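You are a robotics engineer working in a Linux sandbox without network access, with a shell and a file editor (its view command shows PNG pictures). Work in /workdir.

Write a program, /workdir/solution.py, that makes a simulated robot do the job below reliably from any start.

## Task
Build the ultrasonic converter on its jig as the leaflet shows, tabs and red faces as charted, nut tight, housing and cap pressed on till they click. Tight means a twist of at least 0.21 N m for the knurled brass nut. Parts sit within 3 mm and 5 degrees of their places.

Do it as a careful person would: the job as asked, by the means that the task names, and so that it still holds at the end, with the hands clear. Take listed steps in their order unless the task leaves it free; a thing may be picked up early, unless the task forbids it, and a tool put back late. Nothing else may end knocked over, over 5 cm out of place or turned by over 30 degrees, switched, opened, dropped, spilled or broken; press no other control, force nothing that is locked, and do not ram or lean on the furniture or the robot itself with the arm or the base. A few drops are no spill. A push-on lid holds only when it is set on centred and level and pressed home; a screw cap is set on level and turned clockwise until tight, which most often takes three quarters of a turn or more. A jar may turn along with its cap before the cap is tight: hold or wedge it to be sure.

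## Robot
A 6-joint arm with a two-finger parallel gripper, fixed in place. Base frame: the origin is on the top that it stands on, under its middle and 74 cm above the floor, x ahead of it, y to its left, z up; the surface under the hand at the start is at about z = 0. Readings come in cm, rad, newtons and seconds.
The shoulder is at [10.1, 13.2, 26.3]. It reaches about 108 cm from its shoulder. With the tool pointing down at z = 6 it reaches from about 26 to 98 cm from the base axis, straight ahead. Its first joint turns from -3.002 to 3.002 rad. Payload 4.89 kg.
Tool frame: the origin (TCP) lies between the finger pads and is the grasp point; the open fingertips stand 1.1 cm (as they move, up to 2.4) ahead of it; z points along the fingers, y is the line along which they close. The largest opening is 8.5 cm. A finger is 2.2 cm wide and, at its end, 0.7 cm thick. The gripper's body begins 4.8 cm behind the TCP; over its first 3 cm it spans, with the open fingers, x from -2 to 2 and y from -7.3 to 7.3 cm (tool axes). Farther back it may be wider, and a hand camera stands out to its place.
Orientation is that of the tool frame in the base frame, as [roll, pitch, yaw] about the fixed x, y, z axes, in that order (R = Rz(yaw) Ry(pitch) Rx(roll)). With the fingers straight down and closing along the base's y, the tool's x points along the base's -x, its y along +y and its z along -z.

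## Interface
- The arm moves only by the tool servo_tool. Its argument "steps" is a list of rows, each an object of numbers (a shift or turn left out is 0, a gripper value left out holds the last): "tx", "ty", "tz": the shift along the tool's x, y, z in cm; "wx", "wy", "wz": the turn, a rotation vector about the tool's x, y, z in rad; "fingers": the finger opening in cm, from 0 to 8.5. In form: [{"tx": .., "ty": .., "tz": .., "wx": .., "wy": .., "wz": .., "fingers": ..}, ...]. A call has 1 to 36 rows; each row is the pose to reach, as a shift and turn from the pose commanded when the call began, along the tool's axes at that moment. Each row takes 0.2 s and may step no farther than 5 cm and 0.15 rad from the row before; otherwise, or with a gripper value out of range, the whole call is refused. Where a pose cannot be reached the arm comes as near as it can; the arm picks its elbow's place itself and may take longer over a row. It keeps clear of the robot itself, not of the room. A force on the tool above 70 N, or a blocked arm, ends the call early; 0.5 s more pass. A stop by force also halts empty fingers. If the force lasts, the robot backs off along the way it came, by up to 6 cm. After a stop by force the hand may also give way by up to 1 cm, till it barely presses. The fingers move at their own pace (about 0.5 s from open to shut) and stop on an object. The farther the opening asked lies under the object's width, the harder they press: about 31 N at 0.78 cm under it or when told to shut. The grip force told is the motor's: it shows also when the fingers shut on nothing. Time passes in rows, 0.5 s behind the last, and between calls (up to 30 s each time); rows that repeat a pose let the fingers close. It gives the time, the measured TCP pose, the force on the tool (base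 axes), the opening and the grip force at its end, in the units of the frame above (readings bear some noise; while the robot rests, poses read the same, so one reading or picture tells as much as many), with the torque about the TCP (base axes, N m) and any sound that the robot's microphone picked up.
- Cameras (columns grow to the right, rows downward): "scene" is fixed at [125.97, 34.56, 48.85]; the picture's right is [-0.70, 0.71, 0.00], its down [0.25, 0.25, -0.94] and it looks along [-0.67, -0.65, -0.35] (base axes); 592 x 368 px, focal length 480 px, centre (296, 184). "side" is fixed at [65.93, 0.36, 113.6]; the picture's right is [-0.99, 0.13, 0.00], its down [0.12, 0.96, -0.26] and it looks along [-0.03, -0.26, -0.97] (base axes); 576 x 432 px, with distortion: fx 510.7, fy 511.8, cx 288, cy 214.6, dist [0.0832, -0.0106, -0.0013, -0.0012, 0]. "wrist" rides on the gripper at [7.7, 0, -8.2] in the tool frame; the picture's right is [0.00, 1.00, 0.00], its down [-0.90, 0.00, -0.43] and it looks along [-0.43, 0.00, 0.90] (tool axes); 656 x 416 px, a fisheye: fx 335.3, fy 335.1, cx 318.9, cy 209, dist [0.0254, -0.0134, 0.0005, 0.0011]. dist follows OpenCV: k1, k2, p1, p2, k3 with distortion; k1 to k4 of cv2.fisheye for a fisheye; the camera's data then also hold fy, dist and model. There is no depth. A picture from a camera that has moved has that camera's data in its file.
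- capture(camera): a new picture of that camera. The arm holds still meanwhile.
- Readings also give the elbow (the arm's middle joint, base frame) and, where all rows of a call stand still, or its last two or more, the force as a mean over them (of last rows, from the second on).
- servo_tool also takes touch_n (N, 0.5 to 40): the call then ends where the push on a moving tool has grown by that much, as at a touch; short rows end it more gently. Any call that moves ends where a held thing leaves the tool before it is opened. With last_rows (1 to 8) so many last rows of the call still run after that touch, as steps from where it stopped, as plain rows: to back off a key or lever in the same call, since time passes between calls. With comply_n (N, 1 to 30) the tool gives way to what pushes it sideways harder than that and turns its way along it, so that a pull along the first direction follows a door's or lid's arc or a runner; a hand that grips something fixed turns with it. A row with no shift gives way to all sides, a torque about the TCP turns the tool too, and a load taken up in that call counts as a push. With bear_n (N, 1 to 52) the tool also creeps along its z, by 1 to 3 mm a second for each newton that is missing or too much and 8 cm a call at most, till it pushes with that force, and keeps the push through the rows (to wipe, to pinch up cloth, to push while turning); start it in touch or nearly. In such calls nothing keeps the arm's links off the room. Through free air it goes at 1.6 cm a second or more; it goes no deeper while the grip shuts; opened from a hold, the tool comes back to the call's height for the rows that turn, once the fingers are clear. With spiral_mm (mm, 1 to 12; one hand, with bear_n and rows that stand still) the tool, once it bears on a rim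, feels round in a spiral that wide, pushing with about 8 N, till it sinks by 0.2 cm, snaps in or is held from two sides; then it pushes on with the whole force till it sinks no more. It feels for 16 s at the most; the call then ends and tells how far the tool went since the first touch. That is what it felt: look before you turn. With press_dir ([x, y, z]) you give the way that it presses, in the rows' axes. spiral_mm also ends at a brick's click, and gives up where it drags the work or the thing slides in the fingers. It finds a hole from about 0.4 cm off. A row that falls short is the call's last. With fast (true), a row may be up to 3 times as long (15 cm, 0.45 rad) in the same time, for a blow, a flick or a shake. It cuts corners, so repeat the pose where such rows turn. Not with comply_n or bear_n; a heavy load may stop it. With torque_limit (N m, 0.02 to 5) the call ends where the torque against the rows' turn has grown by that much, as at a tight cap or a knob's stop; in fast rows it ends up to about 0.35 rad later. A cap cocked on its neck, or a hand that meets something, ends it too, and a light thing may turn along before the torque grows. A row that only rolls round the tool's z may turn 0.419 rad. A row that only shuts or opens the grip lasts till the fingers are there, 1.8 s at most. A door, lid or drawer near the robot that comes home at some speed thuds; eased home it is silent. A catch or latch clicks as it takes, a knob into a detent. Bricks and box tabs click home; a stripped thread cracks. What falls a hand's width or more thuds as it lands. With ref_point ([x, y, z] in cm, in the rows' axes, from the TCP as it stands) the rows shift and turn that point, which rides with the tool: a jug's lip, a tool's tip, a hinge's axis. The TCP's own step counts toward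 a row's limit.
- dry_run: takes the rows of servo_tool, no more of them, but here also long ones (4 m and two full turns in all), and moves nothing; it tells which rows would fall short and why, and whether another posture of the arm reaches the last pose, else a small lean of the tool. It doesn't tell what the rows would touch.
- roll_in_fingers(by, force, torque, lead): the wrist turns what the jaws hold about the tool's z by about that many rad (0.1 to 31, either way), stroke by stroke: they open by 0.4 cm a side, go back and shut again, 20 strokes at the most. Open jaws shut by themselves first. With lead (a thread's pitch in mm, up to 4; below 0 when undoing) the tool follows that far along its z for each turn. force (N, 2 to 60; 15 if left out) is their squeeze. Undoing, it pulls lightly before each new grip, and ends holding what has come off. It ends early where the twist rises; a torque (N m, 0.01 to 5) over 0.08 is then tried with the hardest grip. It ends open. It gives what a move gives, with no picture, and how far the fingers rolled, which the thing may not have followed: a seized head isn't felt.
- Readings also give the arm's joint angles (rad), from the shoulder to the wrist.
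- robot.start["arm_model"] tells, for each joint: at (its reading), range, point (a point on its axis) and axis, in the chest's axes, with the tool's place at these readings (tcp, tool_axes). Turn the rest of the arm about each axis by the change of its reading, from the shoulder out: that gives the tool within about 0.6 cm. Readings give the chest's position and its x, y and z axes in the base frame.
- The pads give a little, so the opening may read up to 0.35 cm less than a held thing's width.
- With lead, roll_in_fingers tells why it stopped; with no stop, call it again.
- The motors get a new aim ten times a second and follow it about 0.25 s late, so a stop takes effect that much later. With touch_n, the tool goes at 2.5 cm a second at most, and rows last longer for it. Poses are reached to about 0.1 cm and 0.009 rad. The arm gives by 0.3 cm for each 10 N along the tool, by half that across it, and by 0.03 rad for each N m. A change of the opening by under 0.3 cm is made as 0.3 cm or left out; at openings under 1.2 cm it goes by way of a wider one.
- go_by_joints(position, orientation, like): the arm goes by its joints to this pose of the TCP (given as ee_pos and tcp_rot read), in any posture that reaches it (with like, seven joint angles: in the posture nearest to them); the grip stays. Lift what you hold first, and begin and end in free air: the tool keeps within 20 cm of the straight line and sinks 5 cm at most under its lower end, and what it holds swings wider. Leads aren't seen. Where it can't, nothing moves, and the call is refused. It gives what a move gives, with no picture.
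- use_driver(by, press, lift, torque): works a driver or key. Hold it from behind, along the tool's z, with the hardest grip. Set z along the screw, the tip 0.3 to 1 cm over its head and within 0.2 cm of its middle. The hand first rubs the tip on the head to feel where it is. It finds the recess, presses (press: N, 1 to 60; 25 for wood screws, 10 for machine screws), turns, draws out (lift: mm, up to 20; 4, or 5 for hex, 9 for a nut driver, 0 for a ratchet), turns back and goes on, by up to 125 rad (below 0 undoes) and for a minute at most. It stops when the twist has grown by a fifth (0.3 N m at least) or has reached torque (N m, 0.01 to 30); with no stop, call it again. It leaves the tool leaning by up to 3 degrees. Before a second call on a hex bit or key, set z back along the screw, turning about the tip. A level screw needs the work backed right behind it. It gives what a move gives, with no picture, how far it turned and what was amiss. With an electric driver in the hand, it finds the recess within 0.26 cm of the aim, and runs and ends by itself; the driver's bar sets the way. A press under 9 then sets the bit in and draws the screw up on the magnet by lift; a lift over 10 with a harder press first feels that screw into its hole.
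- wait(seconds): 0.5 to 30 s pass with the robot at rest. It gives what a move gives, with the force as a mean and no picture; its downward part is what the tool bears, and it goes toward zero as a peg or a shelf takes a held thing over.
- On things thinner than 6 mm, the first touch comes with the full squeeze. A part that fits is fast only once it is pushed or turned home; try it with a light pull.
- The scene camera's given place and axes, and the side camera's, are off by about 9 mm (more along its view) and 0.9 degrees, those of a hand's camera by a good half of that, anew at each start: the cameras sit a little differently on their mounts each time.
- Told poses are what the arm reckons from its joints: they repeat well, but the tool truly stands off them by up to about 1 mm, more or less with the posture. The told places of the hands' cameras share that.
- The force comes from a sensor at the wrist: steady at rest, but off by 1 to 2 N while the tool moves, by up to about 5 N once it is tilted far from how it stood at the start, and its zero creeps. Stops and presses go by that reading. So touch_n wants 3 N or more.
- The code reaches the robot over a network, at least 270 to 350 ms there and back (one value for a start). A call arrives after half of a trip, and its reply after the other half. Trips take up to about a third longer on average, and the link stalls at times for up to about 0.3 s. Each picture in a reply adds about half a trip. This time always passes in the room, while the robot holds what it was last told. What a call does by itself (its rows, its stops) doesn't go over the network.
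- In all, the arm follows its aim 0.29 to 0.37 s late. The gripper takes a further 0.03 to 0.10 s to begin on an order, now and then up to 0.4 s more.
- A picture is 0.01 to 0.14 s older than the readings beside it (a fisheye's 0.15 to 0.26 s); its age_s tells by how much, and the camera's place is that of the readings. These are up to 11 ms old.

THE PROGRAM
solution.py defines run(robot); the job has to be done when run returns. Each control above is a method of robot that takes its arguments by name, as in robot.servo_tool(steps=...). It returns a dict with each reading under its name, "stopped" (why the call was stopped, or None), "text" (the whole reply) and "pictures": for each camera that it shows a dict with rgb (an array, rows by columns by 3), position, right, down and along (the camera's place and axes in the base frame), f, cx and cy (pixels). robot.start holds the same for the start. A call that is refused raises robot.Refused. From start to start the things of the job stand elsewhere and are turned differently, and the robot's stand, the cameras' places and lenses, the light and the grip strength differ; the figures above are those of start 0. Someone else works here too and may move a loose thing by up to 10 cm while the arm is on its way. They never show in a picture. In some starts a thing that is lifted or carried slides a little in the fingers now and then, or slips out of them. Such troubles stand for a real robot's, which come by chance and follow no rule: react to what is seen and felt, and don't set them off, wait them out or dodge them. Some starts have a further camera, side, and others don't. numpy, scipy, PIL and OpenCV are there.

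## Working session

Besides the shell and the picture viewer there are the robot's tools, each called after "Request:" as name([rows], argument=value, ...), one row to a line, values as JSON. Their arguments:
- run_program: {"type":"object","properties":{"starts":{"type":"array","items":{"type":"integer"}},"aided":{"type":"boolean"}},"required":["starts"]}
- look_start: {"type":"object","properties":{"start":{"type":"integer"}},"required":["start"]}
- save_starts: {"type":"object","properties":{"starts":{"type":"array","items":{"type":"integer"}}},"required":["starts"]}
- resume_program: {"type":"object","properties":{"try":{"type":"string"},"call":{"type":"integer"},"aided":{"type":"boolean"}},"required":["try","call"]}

Start 0 reads:
time_s: 0.0
ee_pos: [51.1, 0.05, 32.74]
tcp_rot: [-3.141, 0.002, 3.142]
contact_force: [0.0, 0.0, 0.0]
wrist_torque: [0.0, 0.0, 0.0]
grip_width: 8.53
grip_force: 0.1
joint angles: [-0.3, -0.103, 0.0, 1.976, 1.874, 1.571, -0.3]
elbow: [1.99, 2.0, 68.59]
chest position: [-0.0, 0.01, 26.3]
chest axes: [[1.0, 0.0, 0.0], [0.0, 1.0, 0.0], [0.0, 0.0, 1.0]]
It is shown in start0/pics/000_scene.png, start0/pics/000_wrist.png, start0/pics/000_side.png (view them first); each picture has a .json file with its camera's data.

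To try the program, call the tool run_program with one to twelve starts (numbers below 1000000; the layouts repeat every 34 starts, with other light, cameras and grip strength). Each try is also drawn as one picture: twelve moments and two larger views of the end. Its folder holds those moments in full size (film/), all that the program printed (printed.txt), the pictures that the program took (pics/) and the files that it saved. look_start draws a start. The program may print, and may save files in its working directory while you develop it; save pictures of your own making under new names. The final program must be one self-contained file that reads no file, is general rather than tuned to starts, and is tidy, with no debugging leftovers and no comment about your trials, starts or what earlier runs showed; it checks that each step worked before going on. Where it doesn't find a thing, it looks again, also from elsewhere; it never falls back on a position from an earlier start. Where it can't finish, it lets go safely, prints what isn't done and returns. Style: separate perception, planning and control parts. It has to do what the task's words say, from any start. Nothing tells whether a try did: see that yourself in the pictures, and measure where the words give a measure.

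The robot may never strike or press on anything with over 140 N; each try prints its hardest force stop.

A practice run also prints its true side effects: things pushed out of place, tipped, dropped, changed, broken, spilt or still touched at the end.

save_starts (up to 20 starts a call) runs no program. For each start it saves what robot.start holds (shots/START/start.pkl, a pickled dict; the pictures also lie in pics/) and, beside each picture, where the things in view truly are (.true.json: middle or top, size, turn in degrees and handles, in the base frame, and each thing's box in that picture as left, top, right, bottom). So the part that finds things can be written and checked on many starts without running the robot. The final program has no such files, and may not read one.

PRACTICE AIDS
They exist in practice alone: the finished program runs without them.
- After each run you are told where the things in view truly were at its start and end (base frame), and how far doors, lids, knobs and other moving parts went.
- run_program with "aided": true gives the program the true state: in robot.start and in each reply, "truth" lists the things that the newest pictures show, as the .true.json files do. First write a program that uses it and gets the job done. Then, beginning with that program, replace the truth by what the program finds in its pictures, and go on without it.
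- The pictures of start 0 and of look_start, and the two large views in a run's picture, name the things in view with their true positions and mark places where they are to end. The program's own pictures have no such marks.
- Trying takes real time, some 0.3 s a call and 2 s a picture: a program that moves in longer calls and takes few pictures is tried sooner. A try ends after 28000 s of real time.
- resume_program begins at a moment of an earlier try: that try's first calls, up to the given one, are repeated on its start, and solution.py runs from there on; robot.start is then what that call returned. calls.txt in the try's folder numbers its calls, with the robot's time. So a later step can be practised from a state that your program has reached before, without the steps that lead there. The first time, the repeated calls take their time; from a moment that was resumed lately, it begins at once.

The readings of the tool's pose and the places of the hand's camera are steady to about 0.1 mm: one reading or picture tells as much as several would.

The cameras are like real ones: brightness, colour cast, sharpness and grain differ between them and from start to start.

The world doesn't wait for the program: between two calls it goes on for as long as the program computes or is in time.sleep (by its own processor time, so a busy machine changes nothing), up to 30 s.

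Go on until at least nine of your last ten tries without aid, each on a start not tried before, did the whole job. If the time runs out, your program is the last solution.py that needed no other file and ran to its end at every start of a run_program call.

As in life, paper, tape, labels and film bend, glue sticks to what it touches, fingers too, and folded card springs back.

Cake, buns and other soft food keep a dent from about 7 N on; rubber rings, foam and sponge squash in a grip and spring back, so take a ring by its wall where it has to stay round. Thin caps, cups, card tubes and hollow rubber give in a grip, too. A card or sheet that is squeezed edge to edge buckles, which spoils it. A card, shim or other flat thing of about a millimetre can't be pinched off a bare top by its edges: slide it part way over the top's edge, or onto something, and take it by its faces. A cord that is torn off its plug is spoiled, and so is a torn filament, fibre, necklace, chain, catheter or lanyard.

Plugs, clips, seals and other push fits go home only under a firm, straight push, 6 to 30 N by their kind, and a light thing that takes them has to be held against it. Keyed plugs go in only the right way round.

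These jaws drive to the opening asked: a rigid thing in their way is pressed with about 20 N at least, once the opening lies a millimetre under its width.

```bash
cd /workdir; ls -laR . | head -50; cat start0/pics/*.json; nproc; free -g; python3 -c "import cv2, scipy, numpy; print(cv2.__version__, scipy.__version__, numpy.__version__)"; pip list 2>/dev/null
```

```text
.:
total 16
drwxr-xr-x  4 agent agent 4096 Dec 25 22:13 .
drwxr-xr-x 22 root  root  4096 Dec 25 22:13 ..
drwxr-xr-x  2 agent agent 4096 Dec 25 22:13 pics
drwxr-xr-x  3 agent agent 4096 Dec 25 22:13 start0

./pics:
total 8
drwxr-xr-x 2 agent agent 4096 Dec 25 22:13 .
drwxr-xr-x 4 agent agent 4096 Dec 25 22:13 ..

./start0:
total 12
drwxr-xr-x 3 agent agent 4096 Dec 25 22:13 .
drwxr-xr-x 4 agent agent 4096 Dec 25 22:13 ..
drwxr-xr-x 2 agent agent 4096 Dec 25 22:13 pics

./start0/pics:
total 1204
drwxr-xr-x 2 agent agent   4096 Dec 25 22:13 .
drwxr-xr-x 3 agent agent   4096 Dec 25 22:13 ..
-rw-r--r-- 1 agent agent    196 Jan  1  1970 000_scene.json
-rw-r--r-- 1 agent agent 401022 Jan  1  1970 000_scene.png
-rw-r--r-- 1 agent agent    274 Jan  1  1970 000_side.json
-rw-r--r-- 1 agent agent 410868 Jan  1  1970 000_side.png
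-rw-r--r-- 1 agent agent    269 Jan  1  1970 000_wrist.json
-rw-r--r-- 1 agent agent 393622 Jan  1  1970 000_wrist.png
{"position": [125.97, 34.56, 48.85], "right": [-0.6997, 0.7144, 0.0], "down": [0.2528, 0.2476, -0.9353], "along": [-0.6682, -0.6545, -0.3538], "f": 479.8, "cx": 296.0, "cy": 184.0, "age_s": 0.087}{"position": [65.93, 0.36, 113.6], "right": [-0.9921, 0.1251, 0.0], "down": [0.1209, 0.9585, -0.2582], "along": [-0.0323, -0.2562, -0.9661], "f": 510.7, "cx": 288.0, "cy": 214.6, "fy": 511.8, "dist": [0.0832, -0.0106, -0.0013, -0.0012, 0], "model": "radial", "age_s": 0.094}{"position": [43.46, 0.03, 40.85], "right": [0.0005, 1.0, -0.0007], "down": [0.9027, -0.0002, 0.4304], "along": [0.4304, -0.0009, -0.9027], "f": 335.3, "cx": 318.9, "cy": 209.0, "fy": 335.1, "dist": [0.0254, -0.0134, 0.0005, 0.0011], "model": "fisheye", "age_s": 0.255}2
               total        used        free      shared  buff/cache   available
Mem:               3           0           3           0           0           3
Swap:              0           0           0
4.12.0 1.16.1 2.3.5
```

View /workdir/start0/pics/000_scene.png

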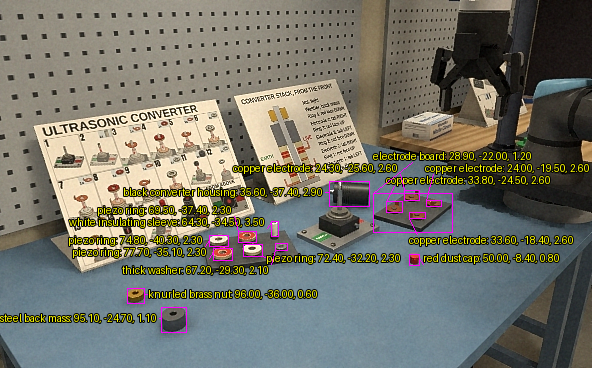

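View /workdir/start0/pics/000_wrist.png

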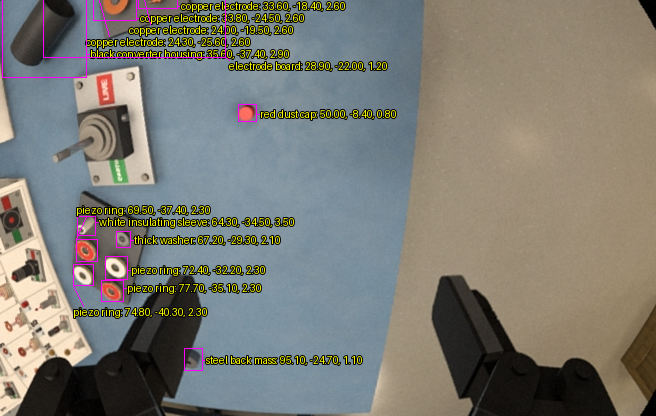

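View /workdir/start0/pics/000_side.png

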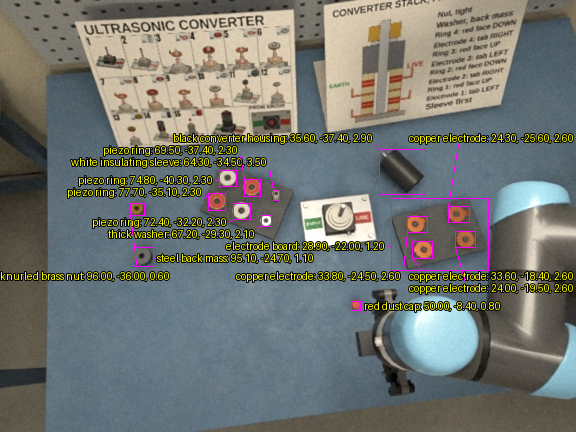

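Request:
save_starts(starts=[0,1,2,3,4,5,6,7,8,9,10,11,12,13,14,15,16,17,18,19])

```text
shots/0: start.pkl, pics/000_scene.true.json, pics/000_wrist.true.json, pics/000_side.true.json
shots/1: start.pkl, pics/000_scene.true.json, pics/000_wrist.true.json, pics/000_side.true.json
shots/2: start.pkl, pics/000_scene.true.json, pics/000_wrist.true.json, pics/000_side.true.json
shots/3: start.pkl, pics/000_scene.true.json, pics/000_wrist.true.json, pics/000_side.true.json
shots/4: start.pkl, pics/000_scene.true.json, pics/000_wrist.true.json, pics/000_side.true.json
shots/5: start.pkl, pics/000_scene.true.json, pics/000_wrist.true.json, pics/000_side.true.json
shots/6: start.pkl, pics/000_scene.true.json, pics/000_wrist.true.json, pics/000_side.true.json
shots/7: start.pkl, pics/000_scene.true.json, pics/000_wrist.true.json, pics/000_side.true.json
shots/8: start.pkl, pics/000_scene.true.json, pics/000_wrist.true.json, pics/000_side.true.json
shots/9: start.pkl, pics/000_scene.true.json, pics/000_wrist.true.json, pics/000_side.true.json
shots/10: start.pkl, pics/000_scene.true.json, pics/000_wrist.true.json, pics/000_side.true.json
shots/11: start.pkl, pics/000_scene.true.json, pics/000_wrist.true.json, pics/000_side.true.json
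shots/12: start.pkl, pics/000_scene.true.json, pics/000_wrist.true.json, pics/000_side.true.json
shots/13: start.pkl, pics/000_scene.true.json, pics/000_wrist.true.json, pics/000_side.true.json
shots/14: start.pkl, pics/000_scene.true.json, pics/000_wrist.true.json, pics/000_side.true.json
shots/15: start.pkl, pics/000_scene.true.json, pics/000_wrist.true.json, pics/000_side.true.json
shots/16: start.pkl, pics/000_scene.true.json, pics/000_wrist.true.json, pics/000_side.true.json
shots/17: start.pkl, pics/000_scene.true.json, pics/000_wrist.true.json, pics/000_side.true.json
shots/18: start.pkl, pics/000_scene.true.json, pics/000_wrist.true.json, pics/000_side.true.json
shots/19: start.pkl, pics/000_scene.true.json, pics/000_wrist.true.json, pics/000_side.true.json
```

```bash
cd /workdir; ls -R shots/0; for f in shots/0/pics/*true.json; do echo $f; cat $f; echo; done; python3 -c "
import pickle
d=pickle.load(open('shots/0/start.pkl','rb'))
for k,v in d.items():
    if k!='pictures': print(k, v)
for k,v in d['pictures'].items(): print(k,{a:(b if a!='rgb' else b.shape) for a,b in v.items()})
"
```

```text
shots/0:
pics
start.pkl

shots/0/pics:
000_scene.json
000_scene.png
000_scene.true.json
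000_side.json
000_side.png
000_side.true.json
000_wrist.json
000_wrist.png
000_wrist.true.json
shots/0/pics/000_scene.true.json
{"time_s": 0.0, "things": [{"name": "white insulating sleeve", "centre": [64.3, -34.5, 3.5], "size": [1.4, 1.4, 2.9], "yaw": 151.0, "tilt": 0, "foot_top_z": [2.0, 4.9], "box": [271, 221, 278, 236]}, {"name": "copper electrode", "centre": [33.6, -18.4, 2.6], "size": [4.3, 3.8, 1.2], "yaw": -5.0, "tilt": 0, "foot_top_z": [2.0, 3.2], "box": [409, 212, 425, 218]}, {"name": "piezo ring", "centre": [77.7, -35.1, 2.3], "size": [3.8, 3.8, 0.6], "yaw": 151.0, "tilt": 0, "foot_top_z": [2.0, 2.7], "box": [213, 248, 232, 260]}, {"name": "copper electrode", "centre": [33.8, -24.5, 2.6], "size": [4.3, 3.8, 1.2], "yaw": -161.0, "tilt": 0, "foot_top_z": [2.0, 3.2], "box": [386, 201, 402, 212]}, {"name": "piezo ring", "centre": [74.8, -40.3, 2.3], "size": [3.8, 3.8, 0.6], "yaw": 151.0, "tilt": 180, "foot_top_z": [2.0, 2.7], "box": [209, 235, 228, 246]}, {"name": "copper electrode", "centre": [24.0, -19.5, 2.6], "size": [4.3, 3.8, 1.2], "yaw": 22.0, "tilt": 0, "foot_top_z": [2.0, 3.2], "box": [426, 200, 441, 206]}, {"name": "piezo ring", "centre": [69.5, -37.4, 2.3], "size": [3.8, 3.8, 0.6], "yaw": 151.0, "tilt": 0, "foot_top_z": [2.0, 2.7], "box": [238, 231, 256, 242]}, {"name": "copper electrode", "centre": [24.3, -25.6, 2.6], "size": [4.3, 3.8, 1.2], "yaw": 179.0, "tilt": 0, "foot_top_z": [2.0, 3.2], "box": [404, 190, 419, 200]}, {"name": "piezo ring", "centre": [72.4, -32.2, 2.3], "size": [3.8, 3.8, 0.6], "yaw": 151.0, "tilt": 180, "foot_top_z": [2.0, 2.7], "box": [243, 244, 262, 256]}, {"name": "steel back mass", "centre": [95.1, -24.7, 1.1], "size": [3.8, 3.8, 2.2], "yaw": 48.0, "tilt": 0, "foot_top_z": [0.0, 2.2], "box": [161, 307, 186, 332]}, {"name": "thick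 washer", "centre": [67.2, -29.3, 2.1], "size": [2.4, 2.4, 0.2], "yaw": 151.0, "tilt": 0, "foot_top_z": [2.0, 2.3], "box": [275, 243, 287, 250]}, {"name": "knurled brass nut", "centre": [96.0, -36.0, 0.6], "size": [2.8, 2.8, 1.2], "yaw": -17.0, "tilt": 0, "foot_top_z": [0.0, 1.2], "box": [127, 288, 144, 303]}, {"name": "black converter housing", "centre": [35.6, -37.4, 2.9], "size": [5.7, 5.7, 10.3], "yaw": -55.0, "tilt": 90, "foot_top_z": [0.0, 5.7], "box": [329, 181, 369, 206]}, {"name": "red dust cap", "centre": [50.0, -8.4, 0.8], "size": [1.8, 1.8, 1.6], "yaw": 18.0, "tilt": 0, "foot_top_z": [0.0, 1.6], "box": [409, 254, 419, 265]}, {"name": "electrode board", "centre": [28.9, -22.0, 1.2], "size": [18.4, 12.4, 2.3], "yaw": -173.0, "tilt": 0, "foot_top_z": [0.0, 2.3], "box": [373, 193, 452, 232]}]}
shots/0/pics/000_side.true.json
{"time_s": 0.0, "things": [{"name": "white insulating sleeve", "centre": [64.3, -34.5, 3.5], "size": [1.4, 1.4, 2.9], "yaw": 151.0, "tilt": 0, "foot_top_z": [2.0, 4.9], "box": [273, 190, 279, 200]}, {"name": "copper electrode", "centre": [33.6, -18.4, 2.6], "size": [4.3, 3.8, 1.2], "yaw": -5.0, "tilt": 0, "foot_top_z": [2.0, 3.2], "box": [412, 241, 432, 258]}, {"name": "piezo ring", "centre": [77.7, -35.1, 2.3], "size": [3.8, 3.8, 0.6], "yaw": 151.0, "tilt": 0, "foot_top_z": [2.0, 2.7], "box": [208, 193, 225, 210]}, {"name": "copper electrode", "centre": [33.8, -24.5, 2.6], "size": [4.3, 3.8, 1.2], "yaw": -161.0, "tilt": 0, "foot_top_z": [2.0, 3.2], "box": [407, 216, 427, 232]}, {"name": "piezo ring", "centre": [74.8, -40.3, 2.3], "size": [3.8, 3.8, 0.6], "yaw": 151.0, "tilt": 180, "foot_top_z": [2.0, 2.7], "box": [219, 170, 236, 186]}, {"name": "copper electrode", "centre": [24.0, -19.5, 2.6], "size": [4.3, 3.8, 1.2], "yaw": 22.0, "tilt": 0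, "foot_top_z": [2.0, 3.2], "box": [455, 231, 475, 247]}, {"name": "piezo ring", "centre": [69.5, -37.4, 2.3], "size": [3.8, 3.8, 0.6], "yaw": 151.0, "tilt": 0, "foot_top_z": [2.0, 2.7], "box": [244, 179, 260, 196]}, {"name": "copper electrode", "centre": [24.3, -25.6, 2.6], "size": [4.3, 3.8, 1.2], "yaw": 179.0, "tilt": 0, "foot_top_z": [2.0, 3.2], "box": [448, 206, 469, 222]}, {"name": "piezo ring", "centre": [72.4, -32.2, 2.3], "size": [3.8, 3.8, 0.6], "yaw": 151.0, "tilt": 180, "foot_top_z": [2.0, 2.7], "box": [233, 203, 250, 219]}, {"name": "steel back mass", "centre": [95.1, -24.7, 1.1], "size": [3.8, 3.8, 2.2], "yaw": 48.0, "tilt": 0, "foot_top_z": [0.0, 2.2], "box": [133, 247, 153, 266]}, {"name": "thick washer", "centre": [67.2, -29.3, 2.1], "size": [2.4, 2.4, 0.2], "yaw": 151.0, "tilt": 0, "foot_top_z": [2.0, 2.3], "box": [261, 215, 271, 226]}, {"name": "knurled brass nut", "centre": [96.0, -36.0, 0.6], "size": [2.8, 2.8, 1.2], "yaw": -17.0, "tilt": 0, "foot_top_z": [0.0, 1.2], "box": [130, 203, 144, 215]}, {"name": "black converter housing", "centre": [35.6, -37.4, 2.9], "size": [5.7, 5.7, 10.3], "yaw": -55.0, "tilt": 90, "foot_top_z": [0.0, 5.7], "box": [379, 149, 425, 194]}, {"name": "red dust cap", "centre": [50.0, -8.4, 0.8], "size": [1.8, 1.8, 1.6], "yaw": 18.0, "tilt": 0, "foot_top_z": [0.0, 1.6], "box": [351, 301, 360, 310]}, {"name": "electrode board", "centre": [28.9, -22.0, 1.2], "size": [18.4, 12.4, 2.3], "yaw": -173.0, "tilt": 0, "foot_top_z": [0.0, 2.3], "box": [391, 198, 488, 270]}]}
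shots/0/pics/000_wrist.true.json
{"time_s": 0.0, "things": [{"name": "white insulating sleeve", "centre": [64.3, -34.5, 3.5], "size": [1.4, 1.4, 2.9], "yaw": 151.0, "tilt": 0, "foot_top_z": [2.0, 4.9], "box": [77, 216, 95, 235]}, {"name": "copper electrode", "centre": [33.6, -18.4, 2.6], "size": [4.3, 3.8, 1.2], "yaw": -5.0, "tilt": 0, "foot_top_z": [2.0, 3.2], "box": [138, -35, 177, 8]}, {"name": "piezo ring", "centre": [77.7, -35.1, 2.3], "size": [3.8, 3.8, 0.6], "yaw": 151.0, "tilt": 0, "foot_top_z": [2.0, 2.7], "box": [101, 280, 123, 301]}, {"name": "copper electrode", "centre": [33.8, -24.5, 2.6], "size": [4.3, 3.8, 1.2], "yaw": -161.0, "tilt": 0, "foot_top_z": [2.0, 3.2], "box": [93, -27, 136, 20]}, {"name": "piezo ring", "centre": [74.8, -40.3, 2.3], "size": [3.8, 3.8, 0.6], "yaw": 151.0, "tilt": 180, "foot_top_z": [2.0, 2.7], "box": [73, 264, 93, 285]}, {"name": "copper electrode", "centre": [24.0, -19.5, 2.6], "size": [4.3, 3.8, 1.2], "yaw": 22.0, "tilt": 0, "foot_top_z": [2.0, 3.2], "box": [129, -103, 171, -62]}, {"name": "piezo ring", "centre": [69.5, -37.4, 2.3], "size": [3.8, 3.8, 0.6], "yaw": 151.0, "tilt": 0, "foot_top_z": [2.0, 2.7], "box": [76, 239, 97, 261]}, {"name": "copper electrode", "centre": [24.3, -25.6, 2.6], "size": [4.3, 3.8, 1.2], "yaw": 179.0, "tilt": 0, "foot_top_z": [2.0, 3.2], "box": [86, -95, 133, -46]}, {"name": "piezo ring", "centre": [72.4, -32.2, 2.3], "size": [3.8, 3.8, 0.6], "yaw": 151.0, "tilt": 180, "foot_top_z": [2.0, 2.7], "box": [105, 256, 127, 279]}, {"name": "steel back mass", "centre": [95.1, -24.7, 1.1], "size": [3.8, 3.8, 2.2], "yaw": 48.0, "tilt": 0, "foot_top_z": [0.0, 2.2], "box": [184, 348, 202, 370]}, {"name": "thick washer", "centre": [67.2, -29.3, 2.1], "size": [2.4, 2.4, 0.2], "yaw": 151.0, "tilt": 0, "foot_top_z":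 [2.0, 2.3], "box": [116, 231, 130, 247]}, {"name": "knurled brass nut", "centre": [96.0, -36.0, 0.6], "size": [2.8, 2.8, 1.2], "yaw": -17.0, "tilt": 0, "foot_top_z": [0.0, 1.2]}, {"name": "black converter housing", "centre": [35.6, -37.4, 2.9], "size": [5.7, 5.7, 10.3], "yaw": -55.0, "tilt": 90, "foot_top_z": [0.0, 5.7], "box": [2, -23, 86, 77]}, {"name": "red dust cap", "centre": [50.0, -8.4, 0.8], "size": [1.8, 1.8, 1.6], "yaw": 18.0, "tilt": 0, "foot_top_z": [0.0, 1.6], "box": [238, 104, 256, 121]}, {"name": "electrode board", "centre": [28.9, -22.0, 1.2], "size": [18.4, 12.4, 2.3], "yaw": -173.0, "tilt": 0, "foot_top_z": [0.0, 2.3], "box": [43, -127, 225, 57]}]}
stopped None
text time_s: 0.0
ee_pos: [51.1, 0.05, 32.74]
tcp_rot: [-3.141, 0.002, 3.142]
contact_force: [0.0, 0.0, 0.0]
wrist_torque: [0.0, 0.0, 0.0]
grip_width: 8.53
grip_force: 0.1
joint angles: [-0.3, -0.103, 0.0, 1.976, 1.874, 1.571, -0.3]
elbow: [1.99, 2.0, 68.59]
chest position: [-0.0, 0.01, 26.3]
chest axes: [[1.0, 0.0, 0.0], [0.0, 1.0, 0.0], [0.0, 0.0, 1.0]]
time_s 0.0
ee_pos [51.1, 0.05, 32.74]
tcp_rot [-3.141, 0.002, 3.142]
contact_force [0.0, 0.0, 0.0]
wrist_torque [0.0, 0.0, 0.0]
grip_width 8.53
grip_force 0.1
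joint angles [-0.3, -0.103, 0.0, 1.976, 1.874, 1.571, -0.3]
elbow [1.99, 2.0, 68.59]
chest position [-0.0, 0.01, 26.3]
chest axes [[1.0, 0.0, 0.0], [0.0, 1.0, 0.0], [0.0, 0.0, 1.0]]
arm_model {'at': [-0.30072, -0.1035, 0.0, 1.97641, 1.87396, 1.5708, -0.30072], 'range': [[-2.96706, 2.96706], [-1.65806, 1.95477], [0.0, 0.0], [0.03491, 2.86234], [-1.15192, 4.76475], [-2.96706, 2.96706], [-3.05433, 3.05433]], 'point': [[6.0, 0.0, 0.0], [10.09, 13.18, 0.0], [10.09, 13.18, 0.0], [2.01, 1.97, 42.28], [37.76, -9.11, 30.61], [41.52, 3.02, 30.61], [51.08, 0.05, 20.62]], 'axis': [[0.0, 0.0, 1.0], [0.2962, 0.9551, 0.0], [0.0, 0.0, 0.0], [0.2962, 0.9551, 0.0], [-0.2962, -0.9551, 0.0], [-0.9551, 0.2962, -0.0011], [0.001, -0.0003, -1.0]], 'slides': [False, False, False, False, False, False, False], 'tcp': [51.1, 0.05, 6.42], 'tool_axes': [[-1.0, -0.0001, -0.001], [-0.0001, 1.0, -0.0003], [0.001, -0.0003, -1.0]]}
scene {'position': array([125.97,  34.56,  48.85]), 'right': array([-0.6997,  0.7144,  0.    ]), 'down': array([ 0.2528,  0.2476, -0.9353]), 'along': array([-0.6682, -0.6545, -0.3538]), 'f': 479.8, 'cx': 296.0, 'cy': 184.0, 'age_s': 0.087, 'rgb': (368, 592, 3)}
wrist {'position': array([4.346e+01, 3.000e-02, 4.085e+01]), 'right': array([ 5.e-04,  1.e+00, -7.e-04]), 'down': array([ 9.027e-01, -2.000e-04,  4.304e-01]), 'along': array([ 4.304e-01, -9.000e-04, -9.027e-01]), 'f': 335.3, 'cx': 318.9, 'cy': 209.0, 'fy': 335.1, 'dist': array([ 0.0254, -0.0134,  0.0005,  0.0011]), 'model': 'fisheye', 'age_s': 0.255, 'rgb': (416, 656, 3)}
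side {'position': array([ 65.93,   0.36, 113.6 ]), 'right': array([-0.9921,  0.1251,  0.    ]), 'down': array([ 0.1209,  0.9585, -0.2582]), 'along': array([-0.0323, -0.2562, -0.9661]), 'f': 510.7, 'cx': 288.0, 'cy': 214.6, 'fy': 511.8, 'dist': array([ 0.0832, -0.0106, -0.0013, -0.0012,  0.    ]), 'model': 'radial', 'age_s': 0.094, 'rgb': (432, 576, 3)}
```

Request:
save_starts(starts=[20,21,22,23,24,25,26,27,28,29,30,31,32,33])

```text
shots/20: start.pkl, pics/000_scene.true.json, pics/000_wrist.true.json, pics/000_side.true.json
shots/21: start.pkl, pics/000_scene.true.json, pics/000_wrist.true.json, pics/000_side.true.json
shots/22: start.pkl, pics/000_scene.true.json, pics/000_wrist.true.json, pics/000_side.true.json
shots/23: start.pkl, pics/000_scene.true.json, pics/000_wrist.true.json, pics/000_side.true.json
shots/24: start.pkl, pics/000_scene.true.json, pics/000_wrist.true.json, pics/000_side.true.json
shots/25: start.pkl, pics/000_scene.true.json, pics/000_wrist.true.json, pics/000_side.true.json
shots/26: start.pkl, pics/000_scene.true.json, pics/000_wrist.true.json, pics/000_side.true.json
shots/27: start.pkl, pics/000_scene.true.json, pics/000_wrist.true.json, pics/000_side.true.json
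shots/28: start.pkl, pics/000_scene.true.json, pics/000_wrist.true.json, pics/000_side.true.json
shots/29: start.pkl, pics/000_scene.true.json, pics/000_wrist.true.json, pics/000_side.true.json
shots/30: start.pkl, pics/000_scene.true.json, pics/000_wrist.true.json, pics/000_side.true.json
shots/31: start.pkl, pics/000_scene.true.json, pics/000_wrist.true.json, pics/000_side.true.json
shots/32: start.pkl, pics/000_scene.true.json, pics/000_wrist.true.json, pics/000_side.true.json
shots/33: start.pkl, pics/000_scene.true.json, pics/000_wrist.true.json, pics/000_side.true.json
```

```bash
cd /workdir; mkdir -p v; python3 -c "
from PIL import Image
im=Image.open('shots/0/pics/000_side.png').crop((60,0,576,300)); im=im.resize((im.width*3,im.height*3),Image.LANCZOS); im.save('v/a.png')
im=Image.open('shots/0/pics/000_scene.png').crop((20,60,470,340)); im=im.resize((im.width*3,im.height*3),Image.LANCZOS); im.save('v/b.png')
"
```

```text
(no output)
```

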